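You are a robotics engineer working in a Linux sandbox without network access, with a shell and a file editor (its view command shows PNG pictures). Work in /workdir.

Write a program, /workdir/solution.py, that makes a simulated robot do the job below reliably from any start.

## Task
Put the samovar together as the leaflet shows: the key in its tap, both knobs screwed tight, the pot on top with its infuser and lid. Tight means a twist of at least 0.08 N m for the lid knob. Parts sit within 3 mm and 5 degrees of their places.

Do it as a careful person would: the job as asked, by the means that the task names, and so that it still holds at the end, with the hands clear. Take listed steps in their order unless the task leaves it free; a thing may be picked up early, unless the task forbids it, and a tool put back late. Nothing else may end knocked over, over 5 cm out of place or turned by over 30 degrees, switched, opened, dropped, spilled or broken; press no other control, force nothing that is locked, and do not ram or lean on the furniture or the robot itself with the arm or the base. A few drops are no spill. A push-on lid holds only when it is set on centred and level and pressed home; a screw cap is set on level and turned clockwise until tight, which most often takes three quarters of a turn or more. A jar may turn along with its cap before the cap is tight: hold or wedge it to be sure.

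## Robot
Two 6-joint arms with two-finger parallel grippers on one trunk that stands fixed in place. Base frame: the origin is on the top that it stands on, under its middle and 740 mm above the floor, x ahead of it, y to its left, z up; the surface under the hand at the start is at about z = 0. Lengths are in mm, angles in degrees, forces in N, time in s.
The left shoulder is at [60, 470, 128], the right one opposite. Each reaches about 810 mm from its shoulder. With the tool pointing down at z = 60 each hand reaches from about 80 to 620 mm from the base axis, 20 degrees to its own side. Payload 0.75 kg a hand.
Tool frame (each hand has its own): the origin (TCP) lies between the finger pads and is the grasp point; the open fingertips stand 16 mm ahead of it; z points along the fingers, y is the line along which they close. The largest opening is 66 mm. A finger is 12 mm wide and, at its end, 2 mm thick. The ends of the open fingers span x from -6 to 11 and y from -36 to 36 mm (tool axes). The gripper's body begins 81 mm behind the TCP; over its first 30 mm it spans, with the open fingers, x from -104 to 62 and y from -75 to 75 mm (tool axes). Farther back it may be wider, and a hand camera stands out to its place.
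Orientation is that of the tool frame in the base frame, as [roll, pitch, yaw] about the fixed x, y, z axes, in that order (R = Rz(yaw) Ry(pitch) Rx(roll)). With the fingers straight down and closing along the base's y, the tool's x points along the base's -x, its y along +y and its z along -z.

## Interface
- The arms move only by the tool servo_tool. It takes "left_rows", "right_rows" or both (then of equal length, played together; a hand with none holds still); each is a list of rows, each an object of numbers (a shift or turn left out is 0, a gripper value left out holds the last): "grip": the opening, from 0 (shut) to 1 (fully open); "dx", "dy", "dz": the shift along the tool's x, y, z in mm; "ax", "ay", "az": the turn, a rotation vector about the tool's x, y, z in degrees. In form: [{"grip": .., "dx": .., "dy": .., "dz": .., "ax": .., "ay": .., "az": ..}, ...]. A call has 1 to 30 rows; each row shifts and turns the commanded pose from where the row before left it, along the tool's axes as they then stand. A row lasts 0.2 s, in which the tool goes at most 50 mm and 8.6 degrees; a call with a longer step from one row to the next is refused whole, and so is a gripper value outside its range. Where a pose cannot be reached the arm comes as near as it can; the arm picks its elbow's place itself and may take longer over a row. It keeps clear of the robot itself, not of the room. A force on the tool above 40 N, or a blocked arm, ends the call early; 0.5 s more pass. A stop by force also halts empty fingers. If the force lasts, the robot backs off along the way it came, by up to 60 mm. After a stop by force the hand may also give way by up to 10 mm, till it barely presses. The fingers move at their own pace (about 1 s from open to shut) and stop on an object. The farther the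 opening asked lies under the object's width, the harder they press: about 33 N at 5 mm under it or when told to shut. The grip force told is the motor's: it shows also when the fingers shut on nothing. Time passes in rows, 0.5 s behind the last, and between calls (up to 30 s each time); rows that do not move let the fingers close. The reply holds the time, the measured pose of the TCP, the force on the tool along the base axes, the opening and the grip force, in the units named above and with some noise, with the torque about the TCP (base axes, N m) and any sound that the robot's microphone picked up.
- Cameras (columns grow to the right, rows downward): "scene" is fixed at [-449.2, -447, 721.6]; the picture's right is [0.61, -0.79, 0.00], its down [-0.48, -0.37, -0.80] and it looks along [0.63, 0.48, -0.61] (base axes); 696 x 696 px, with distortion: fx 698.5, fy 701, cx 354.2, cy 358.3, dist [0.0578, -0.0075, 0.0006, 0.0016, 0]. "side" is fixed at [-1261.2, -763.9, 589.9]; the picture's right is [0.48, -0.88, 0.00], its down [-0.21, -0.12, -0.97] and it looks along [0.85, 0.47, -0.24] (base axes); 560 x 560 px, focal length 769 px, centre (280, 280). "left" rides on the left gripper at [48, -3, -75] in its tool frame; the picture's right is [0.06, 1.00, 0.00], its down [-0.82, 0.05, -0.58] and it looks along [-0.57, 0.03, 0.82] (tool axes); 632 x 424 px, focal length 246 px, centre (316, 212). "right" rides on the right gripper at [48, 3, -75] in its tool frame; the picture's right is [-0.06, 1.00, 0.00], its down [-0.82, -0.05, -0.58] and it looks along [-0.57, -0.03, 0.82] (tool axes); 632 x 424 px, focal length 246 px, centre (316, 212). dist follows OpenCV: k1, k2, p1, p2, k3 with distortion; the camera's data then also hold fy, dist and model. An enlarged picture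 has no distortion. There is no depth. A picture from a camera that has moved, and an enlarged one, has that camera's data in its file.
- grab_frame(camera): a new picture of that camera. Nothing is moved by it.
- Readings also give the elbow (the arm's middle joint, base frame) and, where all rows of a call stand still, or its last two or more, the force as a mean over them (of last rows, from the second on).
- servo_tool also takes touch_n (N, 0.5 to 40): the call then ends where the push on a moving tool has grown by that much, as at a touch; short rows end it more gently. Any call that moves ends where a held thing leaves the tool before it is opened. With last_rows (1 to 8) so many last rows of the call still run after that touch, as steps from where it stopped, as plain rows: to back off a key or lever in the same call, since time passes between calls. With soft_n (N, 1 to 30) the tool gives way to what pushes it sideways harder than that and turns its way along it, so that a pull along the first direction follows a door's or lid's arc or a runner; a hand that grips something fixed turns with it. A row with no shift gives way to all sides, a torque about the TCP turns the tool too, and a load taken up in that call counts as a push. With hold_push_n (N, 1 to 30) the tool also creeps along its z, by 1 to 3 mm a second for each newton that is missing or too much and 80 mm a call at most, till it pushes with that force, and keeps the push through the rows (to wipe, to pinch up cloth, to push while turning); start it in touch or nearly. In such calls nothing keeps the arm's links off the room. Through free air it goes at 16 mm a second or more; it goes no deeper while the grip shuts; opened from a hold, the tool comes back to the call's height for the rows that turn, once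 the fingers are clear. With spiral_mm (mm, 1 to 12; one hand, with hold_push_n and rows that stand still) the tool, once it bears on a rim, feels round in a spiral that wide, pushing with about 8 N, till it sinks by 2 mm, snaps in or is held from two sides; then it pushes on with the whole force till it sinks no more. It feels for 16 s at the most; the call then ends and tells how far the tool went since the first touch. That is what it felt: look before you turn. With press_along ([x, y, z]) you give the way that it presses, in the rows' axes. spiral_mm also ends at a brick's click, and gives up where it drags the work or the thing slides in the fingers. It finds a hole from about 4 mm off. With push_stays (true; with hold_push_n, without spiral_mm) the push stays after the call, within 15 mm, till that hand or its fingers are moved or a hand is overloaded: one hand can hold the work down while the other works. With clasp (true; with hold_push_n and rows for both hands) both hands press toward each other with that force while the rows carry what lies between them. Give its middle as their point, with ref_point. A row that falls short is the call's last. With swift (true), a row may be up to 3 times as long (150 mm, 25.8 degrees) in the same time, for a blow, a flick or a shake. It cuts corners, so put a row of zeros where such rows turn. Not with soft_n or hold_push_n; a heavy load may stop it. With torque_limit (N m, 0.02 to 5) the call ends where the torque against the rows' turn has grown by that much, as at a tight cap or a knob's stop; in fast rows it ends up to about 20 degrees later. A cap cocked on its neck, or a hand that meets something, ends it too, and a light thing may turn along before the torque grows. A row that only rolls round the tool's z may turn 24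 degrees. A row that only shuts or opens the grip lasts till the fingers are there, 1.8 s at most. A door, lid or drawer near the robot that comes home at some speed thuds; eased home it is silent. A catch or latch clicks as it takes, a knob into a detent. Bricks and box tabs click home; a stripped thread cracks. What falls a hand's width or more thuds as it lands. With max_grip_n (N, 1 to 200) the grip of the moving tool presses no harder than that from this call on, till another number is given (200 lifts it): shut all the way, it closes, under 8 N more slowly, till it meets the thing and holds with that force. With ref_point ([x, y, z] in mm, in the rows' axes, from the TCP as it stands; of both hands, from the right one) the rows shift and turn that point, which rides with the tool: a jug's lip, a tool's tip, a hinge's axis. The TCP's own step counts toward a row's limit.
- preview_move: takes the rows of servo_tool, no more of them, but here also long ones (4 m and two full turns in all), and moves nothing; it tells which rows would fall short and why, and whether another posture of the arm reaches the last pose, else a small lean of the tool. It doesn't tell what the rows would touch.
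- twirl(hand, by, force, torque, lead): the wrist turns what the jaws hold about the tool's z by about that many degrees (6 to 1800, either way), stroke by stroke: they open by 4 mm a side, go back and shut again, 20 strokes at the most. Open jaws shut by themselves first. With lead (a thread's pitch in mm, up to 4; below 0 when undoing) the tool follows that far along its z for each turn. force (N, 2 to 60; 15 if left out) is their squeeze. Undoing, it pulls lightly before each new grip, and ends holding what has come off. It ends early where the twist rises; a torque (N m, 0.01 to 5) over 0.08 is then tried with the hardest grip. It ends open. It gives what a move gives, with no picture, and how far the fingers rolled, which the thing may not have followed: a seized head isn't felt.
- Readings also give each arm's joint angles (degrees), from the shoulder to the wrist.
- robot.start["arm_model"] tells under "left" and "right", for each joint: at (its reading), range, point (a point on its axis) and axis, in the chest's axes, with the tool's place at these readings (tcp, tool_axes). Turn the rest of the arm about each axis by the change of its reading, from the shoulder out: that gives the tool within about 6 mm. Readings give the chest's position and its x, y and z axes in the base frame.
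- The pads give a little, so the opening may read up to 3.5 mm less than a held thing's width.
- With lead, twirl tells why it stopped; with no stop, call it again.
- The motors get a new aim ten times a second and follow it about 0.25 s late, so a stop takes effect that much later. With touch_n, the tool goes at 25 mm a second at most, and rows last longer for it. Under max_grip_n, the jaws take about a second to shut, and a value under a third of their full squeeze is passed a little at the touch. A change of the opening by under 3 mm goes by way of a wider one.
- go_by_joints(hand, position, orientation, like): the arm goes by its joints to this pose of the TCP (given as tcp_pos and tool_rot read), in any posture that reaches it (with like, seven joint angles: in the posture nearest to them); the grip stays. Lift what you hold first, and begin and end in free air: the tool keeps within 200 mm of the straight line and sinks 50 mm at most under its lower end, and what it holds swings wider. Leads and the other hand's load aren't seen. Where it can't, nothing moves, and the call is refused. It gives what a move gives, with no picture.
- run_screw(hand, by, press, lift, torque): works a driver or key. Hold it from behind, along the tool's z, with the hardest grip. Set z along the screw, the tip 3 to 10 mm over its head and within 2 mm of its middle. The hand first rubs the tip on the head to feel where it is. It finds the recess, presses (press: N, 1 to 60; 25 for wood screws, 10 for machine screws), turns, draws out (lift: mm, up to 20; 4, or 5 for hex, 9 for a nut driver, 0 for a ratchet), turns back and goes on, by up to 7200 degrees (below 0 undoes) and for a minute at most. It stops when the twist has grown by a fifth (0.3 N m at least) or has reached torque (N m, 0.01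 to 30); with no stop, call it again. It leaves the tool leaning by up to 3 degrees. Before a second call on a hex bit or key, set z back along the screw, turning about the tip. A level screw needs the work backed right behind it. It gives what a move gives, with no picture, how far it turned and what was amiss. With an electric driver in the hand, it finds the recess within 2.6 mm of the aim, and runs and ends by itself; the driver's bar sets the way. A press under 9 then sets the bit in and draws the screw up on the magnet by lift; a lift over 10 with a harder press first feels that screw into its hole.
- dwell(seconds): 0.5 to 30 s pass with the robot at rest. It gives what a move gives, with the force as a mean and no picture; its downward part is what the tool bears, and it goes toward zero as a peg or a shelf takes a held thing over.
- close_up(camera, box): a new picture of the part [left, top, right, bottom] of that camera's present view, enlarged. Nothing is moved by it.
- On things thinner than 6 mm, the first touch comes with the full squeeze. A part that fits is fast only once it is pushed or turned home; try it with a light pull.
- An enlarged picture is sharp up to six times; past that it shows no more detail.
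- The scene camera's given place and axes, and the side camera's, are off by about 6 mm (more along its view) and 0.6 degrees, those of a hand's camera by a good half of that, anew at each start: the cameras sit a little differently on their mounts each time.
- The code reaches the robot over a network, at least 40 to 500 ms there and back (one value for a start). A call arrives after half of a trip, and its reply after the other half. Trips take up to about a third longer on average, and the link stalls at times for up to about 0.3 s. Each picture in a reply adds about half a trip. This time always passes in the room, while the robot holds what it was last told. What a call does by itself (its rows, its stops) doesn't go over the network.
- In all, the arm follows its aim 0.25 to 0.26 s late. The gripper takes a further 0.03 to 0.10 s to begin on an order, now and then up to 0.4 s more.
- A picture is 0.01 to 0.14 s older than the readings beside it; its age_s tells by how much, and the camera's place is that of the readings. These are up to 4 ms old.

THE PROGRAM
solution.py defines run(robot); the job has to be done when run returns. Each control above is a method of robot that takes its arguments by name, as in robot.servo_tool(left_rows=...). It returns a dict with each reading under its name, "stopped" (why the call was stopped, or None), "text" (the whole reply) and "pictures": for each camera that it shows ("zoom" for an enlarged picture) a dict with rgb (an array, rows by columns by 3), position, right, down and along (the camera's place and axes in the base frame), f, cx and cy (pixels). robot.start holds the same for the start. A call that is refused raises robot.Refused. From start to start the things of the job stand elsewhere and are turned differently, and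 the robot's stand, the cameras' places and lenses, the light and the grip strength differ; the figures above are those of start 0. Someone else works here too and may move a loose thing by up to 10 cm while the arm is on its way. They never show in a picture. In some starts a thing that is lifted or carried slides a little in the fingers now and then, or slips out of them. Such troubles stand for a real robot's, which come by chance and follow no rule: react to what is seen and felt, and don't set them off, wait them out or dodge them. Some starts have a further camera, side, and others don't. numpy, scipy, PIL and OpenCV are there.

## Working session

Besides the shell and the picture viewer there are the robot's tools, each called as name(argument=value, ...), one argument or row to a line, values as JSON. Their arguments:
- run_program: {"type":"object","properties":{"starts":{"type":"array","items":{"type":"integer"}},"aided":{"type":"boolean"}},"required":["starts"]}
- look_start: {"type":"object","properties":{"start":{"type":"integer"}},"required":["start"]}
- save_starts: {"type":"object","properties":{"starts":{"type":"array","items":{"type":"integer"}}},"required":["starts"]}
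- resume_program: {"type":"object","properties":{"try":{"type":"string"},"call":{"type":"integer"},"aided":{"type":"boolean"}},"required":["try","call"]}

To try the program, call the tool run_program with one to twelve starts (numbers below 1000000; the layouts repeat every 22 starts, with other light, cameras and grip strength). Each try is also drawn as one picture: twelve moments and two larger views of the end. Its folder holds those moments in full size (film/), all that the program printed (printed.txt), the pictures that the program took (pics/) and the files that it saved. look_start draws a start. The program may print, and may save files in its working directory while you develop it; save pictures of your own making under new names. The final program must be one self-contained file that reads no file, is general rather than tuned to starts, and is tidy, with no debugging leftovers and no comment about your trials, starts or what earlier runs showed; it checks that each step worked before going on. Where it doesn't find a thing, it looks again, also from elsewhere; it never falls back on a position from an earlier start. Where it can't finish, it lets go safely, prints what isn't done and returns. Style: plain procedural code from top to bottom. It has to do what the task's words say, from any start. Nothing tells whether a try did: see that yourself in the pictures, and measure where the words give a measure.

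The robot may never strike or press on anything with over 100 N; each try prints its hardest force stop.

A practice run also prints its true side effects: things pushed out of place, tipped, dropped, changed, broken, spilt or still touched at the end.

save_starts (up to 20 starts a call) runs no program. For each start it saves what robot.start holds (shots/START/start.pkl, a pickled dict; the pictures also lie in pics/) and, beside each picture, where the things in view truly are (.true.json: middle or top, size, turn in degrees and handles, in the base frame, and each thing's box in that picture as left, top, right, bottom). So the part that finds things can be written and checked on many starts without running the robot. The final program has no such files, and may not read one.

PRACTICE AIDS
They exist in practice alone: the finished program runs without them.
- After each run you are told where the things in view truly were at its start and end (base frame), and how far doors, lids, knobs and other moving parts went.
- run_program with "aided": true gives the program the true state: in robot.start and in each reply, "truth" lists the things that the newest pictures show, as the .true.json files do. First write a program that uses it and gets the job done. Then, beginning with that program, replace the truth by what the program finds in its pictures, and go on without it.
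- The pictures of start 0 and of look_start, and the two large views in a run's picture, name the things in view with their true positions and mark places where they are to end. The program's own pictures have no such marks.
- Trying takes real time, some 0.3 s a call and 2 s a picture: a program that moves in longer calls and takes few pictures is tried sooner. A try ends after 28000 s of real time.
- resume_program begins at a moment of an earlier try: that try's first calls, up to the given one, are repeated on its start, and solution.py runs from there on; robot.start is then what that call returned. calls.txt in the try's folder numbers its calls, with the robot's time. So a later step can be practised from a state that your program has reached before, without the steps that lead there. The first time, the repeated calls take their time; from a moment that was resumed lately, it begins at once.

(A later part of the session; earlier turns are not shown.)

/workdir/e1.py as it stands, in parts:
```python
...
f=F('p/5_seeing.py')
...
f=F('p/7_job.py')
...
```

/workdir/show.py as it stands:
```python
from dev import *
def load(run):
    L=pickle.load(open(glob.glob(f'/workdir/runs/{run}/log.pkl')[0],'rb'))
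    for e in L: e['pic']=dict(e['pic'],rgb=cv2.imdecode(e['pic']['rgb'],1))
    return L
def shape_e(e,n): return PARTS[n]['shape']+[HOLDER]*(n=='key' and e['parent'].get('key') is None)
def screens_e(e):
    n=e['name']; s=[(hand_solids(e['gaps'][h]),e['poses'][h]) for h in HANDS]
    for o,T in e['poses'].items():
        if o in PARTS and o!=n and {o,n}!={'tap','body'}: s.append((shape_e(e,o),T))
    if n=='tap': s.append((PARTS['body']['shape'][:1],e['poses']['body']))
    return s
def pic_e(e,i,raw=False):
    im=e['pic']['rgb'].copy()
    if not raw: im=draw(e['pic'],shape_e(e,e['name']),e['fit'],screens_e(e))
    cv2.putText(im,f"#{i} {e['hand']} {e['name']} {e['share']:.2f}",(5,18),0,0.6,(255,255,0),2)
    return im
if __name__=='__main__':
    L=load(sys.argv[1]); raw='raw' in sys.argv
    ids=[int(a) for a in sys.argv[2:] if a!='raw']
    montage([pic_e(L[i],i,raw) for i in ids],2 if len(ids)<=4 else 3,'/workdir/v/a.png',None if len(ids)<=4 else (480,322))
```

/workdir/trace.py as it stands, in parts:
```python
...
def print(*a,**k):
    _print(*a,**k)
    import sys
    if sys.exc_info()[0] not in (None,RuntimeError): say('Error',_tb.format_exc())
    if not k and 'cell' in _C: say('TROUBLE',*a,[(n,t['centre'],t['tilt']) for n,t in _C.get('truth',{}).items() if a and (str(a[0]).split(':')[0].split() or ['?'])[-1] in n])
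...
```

run_program(
  starts=[200,201,202,203,204,205,206,207,208,209,210,211],
  aided=false,
)

```text
start 200: the program ran to its end; ended at 1105 s after 784 calls; force stops 0; side effects: none; picture: runs/032_start200/film.png
truly, at the start (base frame, mm): brass samovar middle [200.0, 29.0, 92.0], turned -91.0 degrees; tap key middle [26.0, 221.0, 38.0], turned -87.0 degrees; samovar lid middle [173.0, 284.0, 26.0], turned -87.0 degrees; samovar crown middle [70.0, -275.0, 24.0], turned -85.0 degrees; flowered samovar pot middle [228.0, -229.0, 44.0], turned -85.0 degrees; tea infuser middle [117.0, -178.0, 26.0], turned -85.0 degrees; china pot lid middle [160.0, -301.0, 21.0], turned -85.0 degrees; lid knob middle [35.0, 337.0, 18.0], turned -87.0 degrees; lid knob middle [38.0, 282.0, 18.0], turned -87.0 degrees; samovar leaflet middle [495.0, 285.0, 133.0], turned -88.0 degrees; green tray middle [147.0, -234.0, 7.0], turned -85.0 degrees; green tray middle [123.0, 281.0, 15.0], turned -87.0 degrees
truly, at the end (base frame, mm): brass samovar middle [201.0, 29.0, 92.0], turned -91.0 degrees; tap key middle [121.0, 31.0, 110.0], turned 89.0 degrees; samovar lid middle [237.0, 28.0, 198.0], turned -92.0 degrees; samovar crown middle [237.0, 28.0, 217.0], turned 25.0 degrees; flowered samovar pot middle [236.0, 28.0, 260.0], turned -92.0 degrees; tea infuser middle [236.0, 29.0, 280.0], turned 158.0 degrees; china pot lid middle [236.0, 29.0, 312.0], turned -168.0 degrees; lid knob middle [235.0, -28.0, 200.0], turned 91.0 degrees; lid knob middle [239.0, 84.0, 200.0], turned -62.0 degrees; green tray middle [123.0, 282.0, 15.0], turned -87.0 degrees; green tray middle [147.0, -234.0, 7.0], turned -85.0 degrees; samovar leaflet middle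 [495.0, 285.0, 133.0], turned -88.0 degrees
The samovar is put together.

start 201: the program ran to its end; ended at 1194 s after 755 calls; force stops 0; side effects: none; picture: runs/032_start201/film.png
truly, at the start (base frame, mm): brass samovar middle [199.0, 10.0, 92.0], turned -84.0 degrees; tap key middle [45.0, 218.0, 38.0], turned -82.0 degrees; samovar lid middle [186.0, 294.0, 26.0], turned -82.0 degrees; samovar crown middle [92.0, -278.0, 24.0], turned -89.0 degrees; flowered samovar pot middle [253.0, -241.0, 44.0], turned -89.0 degrees; tea infuser middle [145.0, -184.0, 26.0], turned -89.0 degrees; china pot lid middle [180.0, -309.0, 21.0], turned -89.0 degrees; lid knob middle [44.0, 334.0, 18.0], turned -82.0 degrees; lid knob middle [52.0, 280.0, 18.0], turned -82.0 degrees; samovar leaflet middle [475.0, 322.0, 133.0], turned -98.0 degrees; green tray middle [171.0, -242.0, 7.0], turned -89.0 degrees; green tray middle [136.0, 287.0, 15.0], turned -82.0 degrees
truly, at the end (base frame, mm): brass samovar middle [199.0, 10.0, 92.0], turned -84.0 degrees; tap key middle [120.0, 2.0, 110.0], turned 96.0 degrees; samovar lid middle [235.0, 15.0, 198.0], turned -85.0 degrees; samovar crown middle [235.0, 15.0, 217.0], turned 129.0 degrees; flowered samovar pot middle [235.0, 13.0, 260.0], turned -85.0 degrees; tea infuser middle [235.0, 15.0, 280.0], turned 19.0 degrees; china pot lid middle [235.0, 15.0, 312.0], turned -162.0 degrees; lid knob middle [240.0, -41.0, 200.0], turned -74.0 degrees; lid knob middle [230.0, 71.0, 200.0], turned -52.0 degrees; green tray middle [136.0, 287.0, 15.0], turned -82.0 degrees; green tray middle [171.0, -242.0, 7.0], turned -89.0 degrees; samovar leaflet middle [475.0, 322.0, 133.0], turned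 -98.0 degrees
right knob: it is no longer where it was
The samovar is put together.

start 202: the program ran to its end; ended at 1146 s after 766 calls; force stops 0; side effects: none; picture: runs/032_start202/film.png
truly, at the start (base frame, mm): brass samovar middle [205.0, 24.0, 92.0], turned -91.0 degrees; tap key middle [37.0, 233.0, 38.0], turned -87.0 degrees; samovar lid middle [183.0, 297.0, 26.0], turned -87.0 degrees; samovar crown middle [94.0, -283.0, 24.0], turned -89.0 degrees; flowered samovar pot middle [255.0, -246.0, 44.0], turned -89.0 degrees; tea infuser middle [147.0, -189.0, 26.0], turned -89.0 degrees; china pot lid middle [183.0, -314.0, 21.0], turned -89.0 degrees; lid knob middle [45.0, 348.0, 18.0], turned -87.0 degrees; lid knob middle [48.0, 293.0, 18.0], turned -87.0 degrees; samovar leaflet middle [467.0, 244.0, 133.0], turned -81.0 degrees; green tray middle [133.0, 294.0, 15.0], turned -87.0 degrees; green tray middle [173.0, -246.0, 7.0], turned -89.0 degrees
truly, at the end (base frame, mm): brass samovar middle [205.0, 24.0, 92.0], turned -91.0 degrees; tap key middle [126.0, 25.0, 110.0], turned 89.0 degrees; samovar lid middle [242.0, 24.0, 198.0], turned -92.0 degrees; samovar crown middle [242.0, 23.0, 217.0], turned 16.0 degrees; flowered samovar pot middle [242.0, 22.0, 260.0], turned -91.0 degrees; tea infuser middle [242.0, 23.0, 280.0], turned 12.0 degrees; china pot lid middle [242.0, 23.0, 312.0], turned -169.0 degrees; lid knob middle [240.0, -32.0, 200.0], turned 85.0 degrees; lid knob middle [244.0, 80.0, 200.0], turned -61.0 degrees; green tray middle [173.0, -246.0, 7.0], turned -89.0 degrees; green tray middle [134.0, 295.0, 15.0], turned -87.0 degrees; samovar leaflet middle [467.0, 244.0, 133.0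], turned -81.0 degrees
The samovar is put together.

start 203: the program ran to its end; ended at 1051 s after 738 calls; force stops 0; side effects: none; picture: runs/032_start203/film.png
truly, at the start (base frame, mm): brass samovar middle [202.0, 2.0, 92.0], turned -88.0 degrees; tap key middle [34.0, 212.0, 38.0], turned -92.0 degrees; samovar lid middle [186.0, 262.0, 26.0], turned -92.0 degrees; samovar crown middle [75.0, -297.0, 24.0], turned -90.0 degrees; flowered samovar pot middle [237.0, -264.0, 44.0], turned -90.0 degrees; tea infuser middle [131.0, -204.0, 26.0], turned -90.0 degrees; china pot lid middle [163.0, -331.0, 21.0], turned -90.0 degrees; lid knob middle [52.0, 327.0, 18.0], turned -92.0 degrees; lid knob middle [51.0, 272.0, 18.0], turned -92.0 degrees; samovar leaflet middle [491.0, 345.0, 133.0], turned -94.0 degrees; green tray middle [155.0, -262.0, 7.0], turned -90.0 degrees; green tray middle [136.0, 264.0, 15.0], turned -92.0 degrees
truly, at the end (base frame, mm): brass samovar middle [202.0, 2.0, 92.0], turned -88.0 degrees; tap key middle [123.0, -1.0, 110.0], turned 92.0 degrees; samovar lid middle [238.0, 4.0, 198.0], turned -88.0 degrees; samovar crown middle [238.0, 4.0, 217.0], turned 168.0 degrees; flowered samovar pot middle [239.0, 4.0, 260.0], turned -88.0 degrees; tea infuser middle [239.0, 5.0, 280.0], turned 15.0 degrees; china pot lid middle [239.0, 4.0, 312.0], turned 42.0 degrees; lid knob middle [237.0, 60.0, 200.0], turned 85.0 degrees; lid knob middle [240.0, -52.0, 200.0], turned 29.0 degrees; green tray middle [155.0, -262.0, 7.0], turned -90.0 degrees; green tray middle [136.0, 264.0, 15.0], turned -92.0 degrees; samovar leaflet middle [491.0, 345.0, 133.0], turned -94.0 degrees
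The samovar is put together.

start 204: the program ran to its end; ended at 1317 s after 785 calls; force stops 0; side effects: none; picture: runs/032_start204/film.png
truly, at the start (base frame, mm): brass samovar middle [228.0, -4.0, 92.0], turned -86.0 degrees; tap key middle [58.0, 245.0, 38.0], turned -93.0 degrees; samovar lid middle [210.0, 293.0, 26.0], turned -93.0 degrees; samovar crown middle [84.0, -299.0, 24.0], turned -89.0 degrees; flowered samovar pot middle [245.0, -262.0, 44.0], turned -89.0 degrees; tea infuser middle [137.0, -205.0, 26.0], turned -89.0 degrees; china pot lid middle [172.0, -330.0, 21.0], turned -89.0 degrees; lid knob middle [78.0, 359.0, 18.0], turned -93.0 degrees; lid knob middle [76.0, 304.0, 18.0], turned -93.0 degrees; green tray middle [160.0, 295.0, 15.0], turned -93.0 degrees; samovar leaflet middle [504.0, 339.0, 133.0], turned -89.0 degrees; green tray middle [163.0, -262.0, 7.0], turned -89.0 degrees
truly, at the end (base frame, mm): brass samovar middle [228.0, -3.0, 92.0], turned -85.0 degrees; tap key middle [149.0, -10.0, 110.0], turned -85.0 degrees; samovar lid middle [265.0, 1.0, 198.0], turned -87.0 degrees; samovar crown middle [264.0, 1.0, 217.0], turned 108.0 degrees; flowered samovar pot middle [265.0, -2.0, 260.0], turned -85.0 degrees; tea infuser middle [265.0, 0.0, 280.0], turned 8.0 degrees; china pot lid middle [266.0, 0.0, 312.0], turned -173.0 degrees; lid knob middle [268.0, -55.0, 200.0], turned -13.0 degrees; lid knob middle [262.0, 57.0, 200.0], turned -64.0 degrees; green tray middle [160.0, 296.0, 15.0], turned -93.0 degrees; green tray middle [163.0, -262.0, 7.0], turned -89.0 degrees; samovar leaflet middle [504.0, 339.0, 133.0], turned -89.0 degrees
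right knob: it is no longer where it was
The samovar is put together.

start 205: the program ran to its end; ended at 1446 s after 814 calls; force stops 0; side effects: none; picture: runs/032_start205/film.png
truly, at the start (base frame, mm): brass samovar middle [210.0, 9.0, 92.0], turned -90.0 degrees; tap key middle [34.0, 204.0, 38.0], turned -81.0 degrees; samovar lid middle [174.0, 281.0, 26.0], turned -81.0 degrees; samovar crown middle [78.0, -270.0, 24.0], turned -94.0 degrees; flowered samovar pot middle [242.0, -248.0, 44.0], turned -94.0 degrees; tea infuser middle [139.0, -181.0, 26.0], turned -94.0 degrees; china pot lid middle [164.0, -309.0, 21.0], turned -94.0 degrees; lid knob middle [32.0, 320.0, 18.0], turned -81.0 degrees; lid knob middle [40.0, 266.0, 18.0], turned -81.0 degrees; samovar leaflet middle [504.0, 319.0, 133.0], turned -78.0 degrees; green tray middle [160.0, -241.0, 7.0], turned -94.0 degrees; green tray middle [125.0, 274.0, 15.0], turned -81.0 degrees
truly, at the end (base frame, mm): brass samovar middle [210.0, 9.0, 92.0], turned -90.0 degrees; tap key middle [130.0, 9.0, 110.0], turned 91.0 degrees; samovar lid middle [247.0, 8.0, 198.0], turned -88.0 degrees; samovar crown middle [247.0, 8.0, 217.0], turned 23.0 degrees; flowered samovar pot middle [247.0, 9.0, 260.0], turned -90.0 degrees; tea infuser middle [247.0, 10.0, 280.0], turned 169.0 degrees; china pot lid middle [247.0, 10.0, 312.0], turned 6.0 degrees; lid knob middle [245.0, 64.0, 200.0], turned 97.0 degrees; lid knob middle [248.0, -48.0, 200.0], turned 48.0 degrees; green tray middle [160.0, -241.0, 7.0], turned -94.0 degrees; green tray middle [125.0, 275.0, 15.0], turned -82.0 degrees; samovar leaflet middle [504.0, 319.0, 133.0], turned -78.0 degrees
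lid: it is not seen in the hand
The samovar is put together.

start 206: the program ran to its end; ended at 1700 s after 907 calls; force stops 0; side effects: none; picture: runs/032_start206/film.png
truly, at the start (base frame, mm): brass samovar middle [201.0, 11.0, 92.0], turned -93.0 degrees; tap key middle [54.0, 208.0, 38.0], turned -93.0 degrees; samovar lid middle [206.0, 255.0, 26.0], turned -93.0 degrees; samovar crown middle [70.0, -274.0, 24.0], turned -96.0 degrees; flowered samovar pot middle [234.0, -258.0, 44.0], turned -96.0 degrees; tea infuser middle [134.0, -188.0, 26.0], turned -96.0 degrees; china pot lid middle [154.0, -316.0, 21.0], turned -96.0 degrees; lid knob middle [75.0, 322.0, 18.0], turned -93.0 degrees; lid knob middle [72.0, 267.0, 18.0], turned -93.0 degrees; green tray middle [153.0, -248.0, 7.0], turned -96.0 degrees; green tray middle [156.0, 257.0, 15.0], turned -93.0 degrees; samovar leaflet middle [520.0, 302.0, 133.0], turned -72.0 degrees
truly, at the end (base frame, mm): brass samovar middle [201.0, 11.0, 92.0], turned -92.0 degrees; tap key middle [122.0, 14.0, 110.0], turned -92.0 degrees; samovar lid middle [237.0, 8.0, 198.0], turned -90.0 degrees; samovar crown middle [237.0, 8.0, 217.0], turned 23.0 degrees; flowered samovar pot middle [237.0, 7.0, 260.0], turned -93.0 degrees; tea infuser middle [237.0, 9.0, 280.0], turned 9.0 degrees; china pot lid middle [238.0, 9.0, 312.0], turned 173.0 degrees; lid knob middle [237.0, -48.0, 200.0], turned 94.0 degrees; lid knob middle [237.0, 64.0, 200.0], turned -88.0 degrees; green tray middle [156.0, 258.0, 15.0], turned -93.0 degrees; green tray middle [153.0, -248.0, 7.0], turned -96.0 degrees; samovar leaflet middle [520.0, 302.0, 133.0], turned -72.0 degrees
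lid: stopped in row 9 (left hand): the held thing left the tool; the commanded pose is now the measured one
The samovar is put together.

start 207: the program ran to its end; ended at 1292 s after 811 calls; force stops 0; side effects: none; picture: runs/032_start207/film.png
truly, at the start (base frame, mm): brass samovar middle [216.0, -11.0, 92.0], turned -91.0 degrees; tap key middle [53.0, 210.0, 38.0], turned -81.0 degrees; samovar lid middle [193.0, 287.0, 26.0], turned -81.0 degrees; samovar crown middle [78.0, -308.0, 24.0], turned -83.0 degrees; flowered samovar pot middle [235.0, -255.0, 44.0], turned -83.0 degrees; tea infuser middle [122.0, -209.0, 26.0], turned -83.0 degrees; china pot lid middle [169.0, -330.0, 21.0], turned -83.0 degrees; lid knob middle [50.0, 326.0, 18.0], turned -81.0 degrees; lid knob middle [58.0, 272.0, 18.0], turned -81.0 degrees; green tray middle [153.0, -263.0, 7.0], turned -83.0 degrees; green tray middle [143.0, 280.0, 15.0], turned -81.0 degrees; samovar leaflet middle [481.0, 324.0, 133.0], turned -95.0 degrees
truly, at the end (base frame, mm): brass samovar middle [218.0, -11.0, 92.0], turned -92.0 degrees; tap key middle [139.0, -9.0, 110.0], turned 88.0 degrees; samovar lid middle [254.0, -13.0, 198.0], turned -92.0 degrees; samovar crown middle [255.0, -13.0, 217.0], turned 26.0 degrees; flowered samovar pot middle [254.0, -13.0, 260.0], turned -92.0 degrees; tea infuser middle [254.0, -12.0, 280.0], turned 17.0 degrees; china pot lid middle [255.0, -13.0, 312.0], turned -165.0 degrees; lid knob middle [253.0, -69.0, 200.0], turned 110.0 degrees; lid knob middle [256.0, 43.0, 200.0], turned -63.0 degrees; green tray middle [143.0, 281.0, 15.0], turned -82.0 degrees; green tray middle [153.0, -263.0, 7.0], turned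 -83.0 degrees; samovar leaflet middle [481.0, 324.0, 133.0], turned -95.0 degrees
The samovar is put together.

start 208: the program ran to its end; ended at 1211 s after 865 calls; force stops 0; side effects: none; picture: runs/032_start208/film.png
truly, at the start (base frame, mm): brass samovar middle [217.0, -11.0, 92.0], turned -91.0 degrees; tap key middle [72.0, 209.0, 38.0], turned -85.0 degrees; samovar lid middle [217.0, 276.0, 26.0], turned -85.0 degrees; samovar crown middle [78.0, -280.0, 24.0], turned -90.0 degrees; flowered samovar pot middle [240.0, -246.0, 44.0], turned -90.0 degrees; tea infuser middle [133.0, -187.0, 26.0], turned -90.0 degrees; china pot lid middle [166.0, -313.0, 21.0], turned -90.0 degrees; lid knob middle [77.0, 325.0, 18.0], turned -85.0 degrees; lid knob middle [82.0, 270.0, 18.0], turned -85.0 degrees; samovar leaflet middle [520.0, 252.0, 133.0], turned -85.0 degrees; green tray middle [158.0, -245.0, 7.0], turned -90.0 degrees; green tray middle [167.0, 272.0, 15.0], turned -85.0 degrees
truly, at the end (base frame, mm): brass samovar middle [219.0, -10.0, 92.0], turned -89.0 degrees; tap key middle [139.0, -12.0, 110.0], turned 91.0 degrees; samovar lid middle [256.0, -10.0, 198.0], turned -89.0 degrees; samovar crown middle [256.0, -10.0, 217.0], turned -169.0 degrees; flowered samovar pot middle [255.0, -10.0, 260.0], turned -89.0 degrees; tea infuser middle [256.0, -9.0, 280.0], turned 1.0 degrees; china pot lid middle [256.0, -9.0, 312.0], turned 22.0 degrees; lid knob middle [257.0, -66.0, 200.0], turned 97.0 degrees; lid knob middle [255.0, 46.0, 200.0], turned -84.0 degrees; green tray middle [167.0, 274.0, 15.0], turned -86.0 degrees; green tray middle [158.0, -245.0, 7.0], turned -90.0 degrees; samovar leaflet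 middle [520.0, 252.0, 133.0], turned -85.0 degrees
The samovar is put together.

start 209: the program ran to its end; ended at 1331 s after 816 calls; force stops 0; side effects: none; picture: runs/032_start209/film.png
truly, at the start (base frame, mm): brass samovar middle [198.0, 29.0, 92.0], turned -92.0 degrees; tap key middle [73.0, 219.0, 38.0], turned -83.0 degrees; samovar lid middle [216.0, 291.0, 26.0], turned -83.0 degrees; samovar crown middle [77.0, -289.0, 24.0], turned -91.0 degrees; flowered samovar pot middle [239.0, -259.0, 44.0], turned -91.0 degrees; tea infuser middle [133.0, -197.0, 26.0], turned -91.0 degrees; china pot lid middle [164.0, -324.0, 21.0], turned -91.0 degrees; lid knob middle [75.0, 335.0, 18.0], turned -83.0 degrees; lid knob middle [81.0, 280.0, 18.0], turned -83.0 degrees; samovar leaflet middle [495.0, 242.0, 133.0], turned -99.0 degrees; green tray middle [166.0, 285.0, 15.0], turned -83.0 degrees; green tray middle [157.0, -256.0, 7.0], turned -91.0 degrees
truly, at the end (base frame, mm): brass samovar middle [198.0, 28.0, 92.0], turned -92.0 degrees; tap key middle [118.0, 32.0, 110.0], turned 88.0 degrees; samovar lid middle [234.0, 27.0, 198.0], turned -93.0 degrees; samovar crown middle [233.0, 27.0, 217.0], turned 29.0 degrees; flowered samovar pot middle [234.0, 25.0, 260.0], turned -93.0 degrees; tea infuser middle [234.0, 27.0, 280.0], turned 156.0 degrees; china pot lid middle [233.0, 27.0, 312.0], turned -174.0 degrees; lid knob middle [237.0, 83.0, 200.0], turned 85.0 degrees; lid knob middle [231.0, -29.0, 200.0], turned 29.0 degrees; green tray middle [166.0, 285.0, 15.0], turned -83.0 degrees; green tray middle [157.0, -256.0, 7.0], turned -91.0 degrees; samovar leaflet middle [495.0, 242.0, 133.0], turned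 -99.0 degrees
The samovar is put together.

start 210: the program ran to its end; ended at 1298 s after 845 calls; force stops 0; side effects: none; picture: runs/032_start210/film.png
truly, at the start (base frame, mm): brass samovar middle [203.0, 32.0, 92.0], turned -87.0 degrees; tap key middle [41.0, 237.0, 38.0], turned -91.0 degrees; samovar lid middle [192.0, 290.0, 26.0], turned -91.0 degrees; samovar crown middle [83.0, -281.0, 24.0], turned -85.0 degrees; flowered samovar pot middle [241.0, -233.0, 44.0], turned -85.0 degrees; tea infuser middle [129.0, -183.0, 26.0], turned -85.0 degrees; china pot lid middle [173.0, -306.0, 21.0], turned -85.0 degrees; lid knob middle [58.0, 352.0, 18.0], turned -91.0 degrees; lid knob middle [57.0, 297.0, 18.0], turned -91.0 degrees; samovar leaflet middle [488.0, 336.0, 133.0], turned -87.0 degrees; green tray middle [142.0, 291.0, 15.0], turned -91.0 degrees; green tray middle [159.0, -239.0, 7.0], turned -85.0 degrees
truly, at the end (base frame, mm): brass samovar middle [203.0, 32.0, 92.0], turned -87.0 degrees; tap key middle [124.0, 28.0, 110.0], turned -86.0 degrees; samovar lid middle [240.0, 34.0, 198.0], turned -88.0 degrees; samovar crown middle [240.0, 33.0, 217.0], turned 19.0 degrees; flowered samovar pot middle [240.0, 32.0, 260.0], turned -88.0 degrees; tea infuser middle [241.0, 33.0, 280.0], turned 164.0 degrees; china pot lid middle [240.0, 34.0, 312.0], turned -154.0 degrees; lid knob middle [243.0, -22.0, 200.0], turned 80.0 degrees; lid knob middle [238.0, 90.0, 200.0], turned -64.0 degrees; green tray middle [142.0, 292.0, 15.0], turned -91.0 degrees; green tray middle [159.0, -239.0, 7.0], turned -85.0 degrees; samovar leaflet middle [488.0, 336.0, 133.0], turned -87.0 degrees
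lid: stopped in row 8 (left hand): the held thing left the tool; the commanded pose is now the measured one
The samovar is put together.

start 211: the program ran to its end; ended at 1493 s after 850 calls; force stops 0; side effects: none; picture: runs/032_start211/film.png
truly, at the start (base frame, mm): brass samovar middle [201.0, 33.0, 92.0], turned -87.0 degrees; tap key middle [25.0, 234.0, 38.0], turned -87.0 degrees; samovar lid middle [172.0, 296.0, 26.0], turned -87.0 degrees; samovar crown middle [109.0, -324.0, 24.0], turned -73.0 degrees; flowered samovar pot middle [255.0, -245.0, 44.0], turned -73.0 degrees; tea infuser middle [135.0, -219.0, 26.0], turned -73.0 degrees; china pot lid middle [203.0, -330.0, 21.0], turned -73.0 degrees; lid knob middle [34.0, 350.0, 18.0], turned -87.0 degrees; lid knob middle [37.0, 295.0, 18.0], turned -87.0 degrees; samovar leaflet middle [474.0, 308.0, 133.0], turned -90.0 degrees; green tray middle [122.0, 294.0, 15.0], turned -87.0 degrees; green tray middle [176.0, -267.0, 7.0], turned -73.0 degrees
truly, at the end (base frame, mm): brass samovar middle [203.0, 33.0, 92.0], turned -85.0 degrees; tap key middle [124.0, 26.0, 110.0], turned 96.0 degrees; samovar lid middle [239.0, 37.0, 198.0], turned -86.0 degrees; samovar crown middle [238.0, 37.0, 217.0], turned 54.0 degrees; flowered samovar pot middle [238.0, 36.0, 260.0], turned -85.0 degrees; tea infuser middle [238.0, 37.0, 280.0], turned -167.0 degrees; china pot lid middle [238.0, 37.0, 312.0], turned -139.0 degrees; lid knob middle [243.0, -19.0, 200.0], turned 87.0 degrees; lid knob middle [235.0, 93.0, 200.0], turned -59.0 degrees; green tray middle [176.0, -267.0, 7.0], turned -73.0 degrees; green tray middle [123.0, 295.0, 15.0], turned -88.0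 degrees; samovar leaflet middle [474.0, 308.0, 133.0], turned -90.0 degrees
The samovar is put together.
```

```bash
cd /workdir; ls runs/032_start200 | head -20; cat summ.py | head -50; python summ.py 032 2>&1 | cut -c1-220 | head -60
```

```text
calls.txt
film
film.png
pics
printed.txt
solution.py
import sys,glob,re
for f in sorted(sum((glob.glob(f'/workdir/runs/{r}_start*/trace.txt') for r in sys.argv[1:]),[])):
    L=open(f).read().split('\n'); print('==',f.split('/')[-2],'nudges',sum('nudge' in a and 'nudge' not in b and 'LINE' not in a for a,b in zip([l for l in L if 'nudge' in l or 'LINE' in l],['']+[l for l in L if 'nudge' in l or 'LINE' in l])),'lowered',sum('lowered' in l for l in L))
    for l in [l for l in L if ('TROUBLE' in l and 'put together' not in l) or 'Error' in l or ('!!' in l and 'torque grew' not in l)][:10]: print('   ',l[:170])
    E=[l for l in L if 'LINE' in l]
    if E: print('   ',re.sub(r'(lid|crown|pot|infuser) [-0-9.,/]+ ',r'\1 ',E[-1].split('True')[-1]))
```

View /workdir/runs/032_start204/film.png

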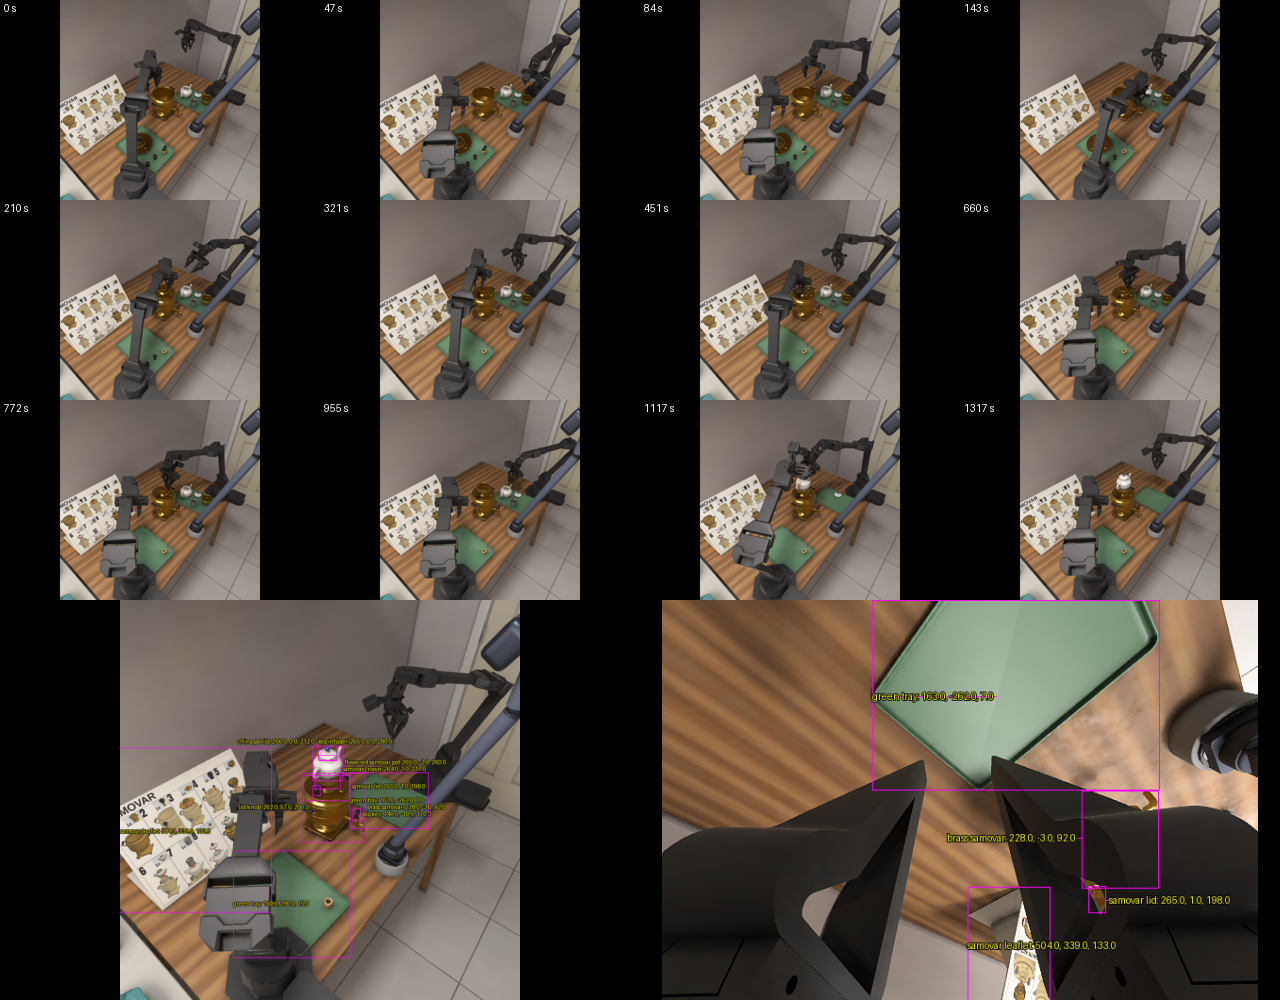

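```bash
cd /workdir; cat > ends.py <<'EOF'
"""Offsets of the reported true end poses from their places. Rows: x y z yaw of body, key, lid, crown, pot, infuser, pot lid, knob, knob."""
import sys, numpy as np
names = 'key lid crown pot infuser potlid knob knob'.split()
for line in open(sys.argv[1]):
    if not line.strip(): continue
    s, rest = line.split(':')
    r = np.array([[float(v) for v in item.split()] for item in rest.split(',')])
    a = np.radians(r[0, 3]); R = np.array([[np.cos(a), -np.sin(a)], [np.sin(a), np.cos(a)]])
    axis = r[0, :2] + R @ (0, 36.3)
    b = np.radians(r[2, 3]); L = np.array([np.cos(b), np.sin(b)])
    want = [(*(axis + R @ (0, -115.5)), 109.6), (*axis, 197.9), (*axis, 217.5), (*(axis + R @ (0.95, 0)), 260.3), (*axis, 280.2), (*axis, 312)]
    off = [np.linalg.norm(r[i + 1, :3] - w) for i, w in enumerate(want)]
    off += [min(np.linalg.norm(r[i, :3] - (*(r[2, :2] + k * 55.7 * L), 200.4)) for k in (1, -1)) for i in (7, 8)]
    yaw = lambda i, m: (r[i, 3] - r[0, 3] + m / 2) % m - m / 2
    print(s, ' '.join(f'{n} {o:.1f}' for n, o in zip(names, off)), f'| max {max(off):.1f} | yaw key {yaw(1,180):.0f} lid {yaw(2,360):.0f} pot {yaw(4,360):.0f}')
EOF
cat > ends032.txt <<'EOF'
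200: 201 29 92 -91, 121 31 110 89, 237 28 198 -92, 237 28 217 25, 236 28 260 -92, 236 29 280 158, 236 29 312 -168, 235 -28 200 91, 239 84 200 -62
201: 199 10 92 -84, 120 2 110 96, 235 15 198 -85, 235 15 217 129, 235 13 260 -85, 235 15 280 19, 235 15 312 -162, 240 -41 200 -74, 230 71 200 -52
202: 205 24 92 -91, 126 25 110 89, 242 24 198 -92, 242 23 217 16, 242 22 260 -91, 242 23 280 12, 242 23 312 -169, 240 -32 200 85, 244 80 200 -61
203: 202 2 92 -88, 123 -1 110 92, 238 4 198 -88, 238 4 217 168, 239 4 260 -88, 239 5 280 15, 239 4 312 42, 237 60 200 85, 240 -52 200 29
204: 228 -3 92 -85, 149 -10 110 -85, 265 1 198 -87, 264 1 217 108, 265 -2 260 -85, 265 0 280 8, 266 0 312 -173, 268 -55 200 -13, 262 57 200 -64
205: 210 9 92 -90, 130 9 110 91, 247 8 198 -88, 247 8 217 23, 247 9 260 -90, 247 10 280 169, 247 10 312 6, 245 64 200 97, 248 -48 200 48
206: 201 11 92 -92, 122 14 110 -92, 237 8 198 -90, 237 8 217 23, 237 7 260 -93, 237 9 280 9, 238 9 312 173, 237 -48 200 94, 237 64 200 -88
207: 218 -11 92 -92, 139 -9 110 88, 254 -13 198 -92, 255 -13 217 26, 254 -13 260 -92, 254 -12 280 17, 255 -13 312 -165, 253 -69 200 110, 256 43 200 -63
208: 219 -10 92 -89, 139 -12 110 91, 256 -10 198 -89, 256 -10 217 -169, 255 -10 260 -89, 256 -9 280 1, 256 -9 312 22, 257 -66 200 97, 255 46 200 -84
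209: 198 28 92 -92, 118 32 110 88, 234 27 198 -93, 233 27 217 29, 234 25 260 -93, 234 27 280 156, 233 27 312 -174, 237 83 200 85, 231 -29 200 29
210: 203 32 92 -87, 124 28 110 -86, 240 34 198 -88, 240 33 217 19, 240 32 260 -88, 241 33 280 164, 240 34 312 -154, 243 -22 200 80, 238 90 200 -64
211: 203 33 92 -85, 124 26 110 96, 239 37 198 -86, 238 37 217 54, 238 36 260 -85, 238 37 280 -167, 238 37 312 -139, 243 -19 200 87, 235 93 200 -59
EOF
python ends.py ends032.txt; sed -n 1,12p runs/032_start204/calls.txt | cut -c1-200; cmp solution.py runs/032_start204/solution.py && echo same
```

```text
200 key 1.1 lid 0.5 crown 0.7 pot 1.4 infuser 1.5 potlid 1.4 knob 0.5 knob 0.5 | max 1.5 | yaw key 0 lid -1 pot -1
201 key 0.5 lid 1.2 crown 1.3 pot 0.4 infuser 1.2 potlid 1.2 knob 0.7 knob 0.7 | max 1.3 | yaw key 0 lid -1 pot -1
202 key 0.6 lid 1.0 crown 0.9 pot 0.9 infuser 0.8 potlid 0.8 knob 0.5 knob 0.5 | max 1.0 | yaw key 0 lid -1 pot 0
203 key 0.5 lid 0.8 crown 0.9 pot 1.8 infuser 1.9 potlid 1.0 knob 1.1 knob 0.5 | max 1.9 | yaw key 0 lid 0 pot 0
204 key 0.4 lid 1.2 crown 1.0 pot 1.5 infuser 0.9 potlid 1.8 knob 0.6 knob 0.6 | max 1.8 | yaw key 0 lid -2 pot 0
205 key 0.9 lid 1.2 crown 1.3 pot 1.2 infuser 1.2 potlid 1.2 knob 0.5 knob 1.1 | max 1.3 | yaw key 1 lid 2 pot 0
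206 key 0.5 lid 1.8 crown 1.8 pot 1.8 infuser 0.8 potlid 1.0 knob 0.5 knob 0.5 | max 1.8 | yaw key 0 lid 2 pot -1
207 key 0.9 lid 0.8 crown 1.1 pot 0.4 infuser 0.4 potlid 1.0 knob 1.1 knob 0.5 | max 1.1 | yaw key 0 lid 0 pot 0
208 key 1.1 lid 1.0 crown 1.1 pot 0.5 infuser 0.8 potlid 0.8 knob 0.5 knob 0.5 | max 1.1 | yaw key 0 lid 0 pot 0
209 key 1.6 lid 0.4 crown 1.4 pot 0.9 infuser 0.4 potlid 1.3 knob 0.6 knob 0.6 | max 1.6 | yaw key 0 lid -1 pot -1
210 key 0.4 lid 0.8 crown 1.3 pot 1.2 infuser 2.0 potlid 0.8 knob 1.2 knob 0.5 | max 2.0 | yaw key 1 lid -1 pot -1
211 key 0.4 lid 0.9 crown 1.5 pot 1.5 infuser 1.4 potlid 1.4 knob 0.6 knob 0.6 | max 1.5 | yaw key 1 lid -1 pot 0
1 3.6 s servo_tool
2 7.3 s servo_tool
3 10.5 s servo_tool
4 10.8 s close_up
5 11.3 s grab_frame
6 13.0 s close_up
7 14.4 s grab_frame
8 15.5 s close_up
9 16.3 s grab_frame
10 17.5 s close_up
11 17.9 s close_up
12 18.4 s close_up
same
```

```bash
cd /workdir; for s in 200 204 206; do echo == $s; grep -n -i "torque\|stopp\|thud\|crack" runs/032_start$s/calls.txt | cut -c1-160 | head -12; done; ls runs/032_start206/pics | wc -l; ls runs/032_start206/film
```

```text
== 200
== 204
== 206
726
00_0s.png
01_52s.png
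02_99s.png
03_164s.png
04_269s.png
05_417s.png
06_584s.png
07_772s.png
08_956s.png
09_1179s.png
10_1451s.png
11_1700s.png
```

```bash
cd /workdir; cat sh2.py | head -40; for s in 205 206 210; do echo == $s; ls runs/032_start$s/pics | grep png | sed -n 40,100p | tr '\n' ' ' | cut -c1-900; echo; done; cat t23.py | head -40
```

```text
from show import *
# usage: sh2.py run:start:id[r] ...
ims=[]; cache={}
for a in sys.argv[1:]:
    r,s,i=a.split(':'); k=f'{r}_start{s}/'
    if k not in cache:
        cache[k]=pickle.load(open(f'/workdir/runs/{k}log.pkl','rb'))
    e=dict(cache[k][int(i.rstrip('r'))]); e['pic']=dict(e['pic'],rgb=cv2.imdecode(e['pic']['rgb'],1))
    ims.append(pic_e(e,f'{s}:{i}',i.endswith('r')))
montage(ims,2 if len(ims)<=4 else 3,'/workdir/v/a.png',None if len(ims)<=4 else (480,322))
== 205
061_zoom.png 062_zoom.png 065_zoom.png 067_zoom.png 072_zoom.png 073_left.png 077_zoom.png 084_zoom.png 088_zoom.png 089_zoom.png 092_zoom.png 094_zoom.png 118_zoom.png 119_zoom.png 123_zoom.png 124_left.png 127_zoom.png 140_left.png 141_left.png 142_zoom.png 145_zoom.png 148_zoom.png 149_left.png 151_zoom.png 164_zoom.png 168_zoom.png 169_zoom.png 172_zoom.png 173_zoom.png 204_zoom.png 205_zoom.png 210_zoom.png 211_left.png 214_zoom.png 222_zoom.png 226_zoom.png 227_zoom.png 228_zoom.png 229_zoom.png 233_zoom.png 234_zoom.png 235_zoom.png 236_zoom.png 250_zoom.png 251_zoom.png 252_zoom.png 255_zoom.png 256_zoom.png 257_zoom.png 258_zoom.png 263_zoom.png 266_zoom.png 281_zoom.png 282_zoom.png 297_zoom.png 298_zoom.png 310_zoom.png 311_zoom.png 324_zoom.png 325_zoom.png 342_zoom.png 

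== 206
070_zoom.png 071_left.png 074_zoom.png 083_zoom.png 086_zoom.png 087_zoom.png 090_zoom.png 091_zoom.png 118_zoom.png 119_zoom.png 122_zoom.png 125_zoom.png 141_left.png 142_zoom.png 145_zoom.png 149_zoom.png 152_zoom.png 164_zoom.png 168_zoom.png 169_zoom.png 170_zoom.png 173_zoom.png 174_zoom.png 194_zoom.png 195_zoom.png 200_zoom.png 201_left.png 203_zoom.png 210_zoom.png 212_zoom.png 213_zoom.png 217_zoom.png 218_zoom.png 227_zoom.png 228_zoom.png 232_zoom.png 233_zoom.png 237_zoom.png 239_zoom.png 254_zoom.png 255_zoom.png 271_zoom.png 272_zoom.png 285_zoom.png 286_zoom.png 300_zoom.png 301_zoom.png 319_zoom.png 320_zoom.png 321_zoom.png 322_zoom.png 323_zoom.png 324_zoom.png 325_zoom.png 328_zoom.png 331_zoom.png 339_zoom.png 343_zoom.png 344_zoom.png 345_zoom.png 346_zoom.png 

== 210
055_zoom.png 058_left.png 059_zoom.png 063_zoom.png 064_right.png 065_zoom.png 066_right.png 067_zoom.png 068_right.png 069_zoom.png 071_right.png 072_zoom.png 076_left.png 077_zoom.png 078_zoom.png 081_zoom.png 082_zoom.png 084_zoom.png 086_zoom.png 090_zoom.png 091_zoom.png 093_zoom.png 094_zoom.png 100_zoom.png 101_left.png 104_zoom.png 122_zoom.png 125_zoom.png 126_zoom.png 129_zoom.png 130_zoom.png 159_zoom.png 160_zoom.png 163_zoom.png 167_zoom.png 173_zoom.png 183_left.png 184_zoom.png 187_zoom.png 190_zoom.png 193_zoom.png 201_zoom.png 205_zoom.png 206_zoom.png 207_zoom.png 211_zoom.png 212_zoom.png 213_zoom.png 234_zoom.png 235_zoom.png 240_zoom.png 241_left.png 244_zoom.png 251_zoom.png 254_zoom.png 255_zoom.png 258_zoom.png 259_zoom.png 270_zoom.png 271_zoom.png 275_zoom.png 

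import os,sys,pickle,glob,json,time
os.environ['OPENBLAS_NUM_THREADS']='1'
exec(''.join(open(f).read() for f in sorted(glob.glob('/workdir/p/[0-9]_*.py'))))
TN={'pot':'flowered samovar pot','pot lid':'china pot lid','crown':'samovar crown','infuser':'tea infuser','left knob':'lid knob','right knob':'lid knob','lid':'samovar lid','key':'tap key','body':'brass samovar'}
def true_cell(S):
    st=pickle.load(open(f'/workdir/shots/{S}/start.pkl','rb')); tr={}
    for f in glob.glob(f'/workdir/shots/{S}/pics/*.true.json'):
        for t in json.load(open(f))['things']: tr[(t['name'],tuple(t['centre']))]=t
    W={n:sorted([pose(t['centre'][:2]+[t['foot_top_z'][0]+.2*(n!='body')],(0,0,t['yaw']))@pose((0,35 if n=='body' else 0,0)) for t in tr.values() if t['name']==TN[n]],key=lambda T:T[1,3])[-1 if n=='left knob' else 0] for n in TN}
    class R: start=st
    cell=new_cell(R)
    for n in W: set_thing(cell,n,None,W[n],np.eye(6))
    set_thing(cell,'tap','body',pose(PARTS['tap']['seat']),np.eye(6))
    for h in HANDS: cell[h]['joints']=joints_for(cell,h,pointing((210, 300 * SIDE[h], 260), -48 * SIDE[h], 0))
    return cell
if __name__=='__main__':
  for S in range(22):
    try: cell=true_cell(S)
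    except Exception as e: print(S,e); continue
    H=where(cell,'key'); cyl=obstacles(cell,'left',['key']); out=[]
    for tilt in (-65,-60,-55,-50,50,55,60,65,70,75,80):
        g=grips_round('key',PARTS['key']['grip'],tilt)[0][0]
        m=[grip_merit(cell,'left','key',H@pose(turn=(0,0,a)),g,45,cyl) for a in range(0,360,10)]
        out.append(f"{tilt}:{max(max(m),-99):.0f}")
    print(S,H[:2,3].round(),' '.join(out))
```

View /workdir/runs/032_start206/film.png

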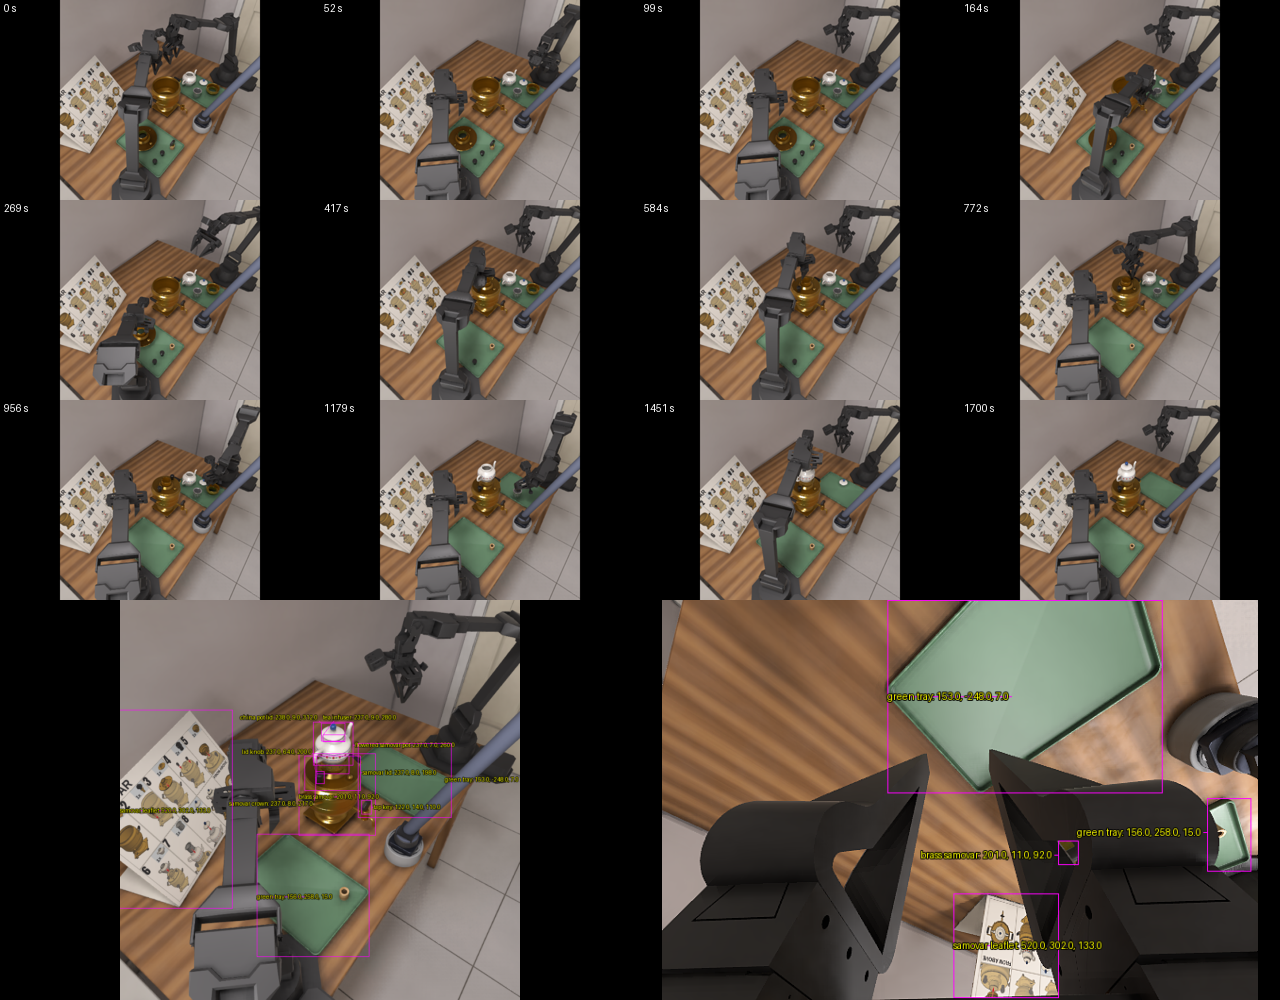

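```bash
cd /workdir; cat > mont.py <<'EOF'
import sys,glob,cv2,numpy as np
ims=[]
for a in sys.argv[1:]:
    r,s,i=a.split(':'); f=glob.glob(f'runs/{r}_start{s}/pics/{int(i):03d}_*.png')[0]
    im=cv2.resize(cv2.imread(f),(395,265)); cv2.putText(im,f'{s}:{f.split("/")[-1][:-4]}',(4,16),0,.5,(0,255,255),1); ims.append(im)
while len(ims)%4: ims.append(ims[0]*0)
cv2.imwrite('v/a.png',np.vstack([np.hstack(ims[k:k+4]) for k in range(0,len(ims),4)]))
EOF
python mont.py 032:205:127 032:205:140 032:205:141 032:205:142 032:206:122 032:206:125 032:206:141 032:206:142 032:210:167 032:210:173 032:210:183 032:210:184; sed -n 120,142p runs/032_start205/calls.txt | tr '\n' ';'; echo; sed -n 120,142p runs/032_start206/calls.txt | tr '\n' ';'; echo;  sed -n 160,185p runs/032_start210/calls.txt | tr '\n' ';'
```

```text
120 214.3 s close_up;121 215.0 s grab_frame;122 217.3 s servo_tool;123 217.7 s close_up;124 219.5 s servo_tool;125 221.6 s servo_tool;126 223.0 s servo_tool;127 224.5 s servo_tool;128 226.0 s servo_tool;129 227.4 s servo_tool;130 228.9 s servo_tool;131 230.4 s servo_tool;132 232.6 s servo_tool;133 235.4 s servo_tool;134 235.8 s close_up;135 244.7 s servo_tool;136 250.4 s servo_tool;137 250.8 s close_up;138 256.2 s close_up;139 258.0 s servo_tool;140 259.9 s servo_tool;141 260.3 s close_up;142 261.0 s close_up;
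120 237.6 s servo_tool;121 239.7 s servo_tool;122 240.4 s close_up;123 242.3 s servo_tool;124 243.9 s servo_tool;125 246.1 s servo_tool;126 247.6 s servo_tool;127 249.3 s servo_tool;128 250.9 s servo_tool;129 252.5 s servo_tool;130 254.1 s servo_tool;131 256.3 s servo_tool;132 259.4 s servo_tool;133 259.8 s close_up;134 269.0 s servo_tool;135 275.1 s servo_tool;136 275.6 s close_up;137 276.4 s close_up;138 277.3 s close_up;139 279.4 s servo_tool;140 281.5 s servo_tool;141 282.0 s close_up;142 282.9 s close_up;
160 246.0 s close_up;161 247.5 s servo_tool;162 249.4 s servo_tool;163 249.6 s close_up;164 251.0 s servo_tool;165 252.9 s servo_tool;166 254.2 s servo_tool;167 255.5 s servo_tool;168 256.9 s servo_tool;169 259.6 s servo_tool;170 259.8 s close_up;171 268.5 s servo_tool;172 275.1 s servo_tool;173 275.3 s close_up;174 275.6 s close_up;175 276.0 s close_up;176 277.5 s servo_tool;177 278.8 s servo_tool;178 280.6 s servo_tool;179 280.8 s close_up;180 281.2 s close_up;181 281.5 s close_up;182 282.9 s servo_tool;183 284.2 s servo_tool;184 285.5 s servo_tool;185 286.8 s servo_tool;
```

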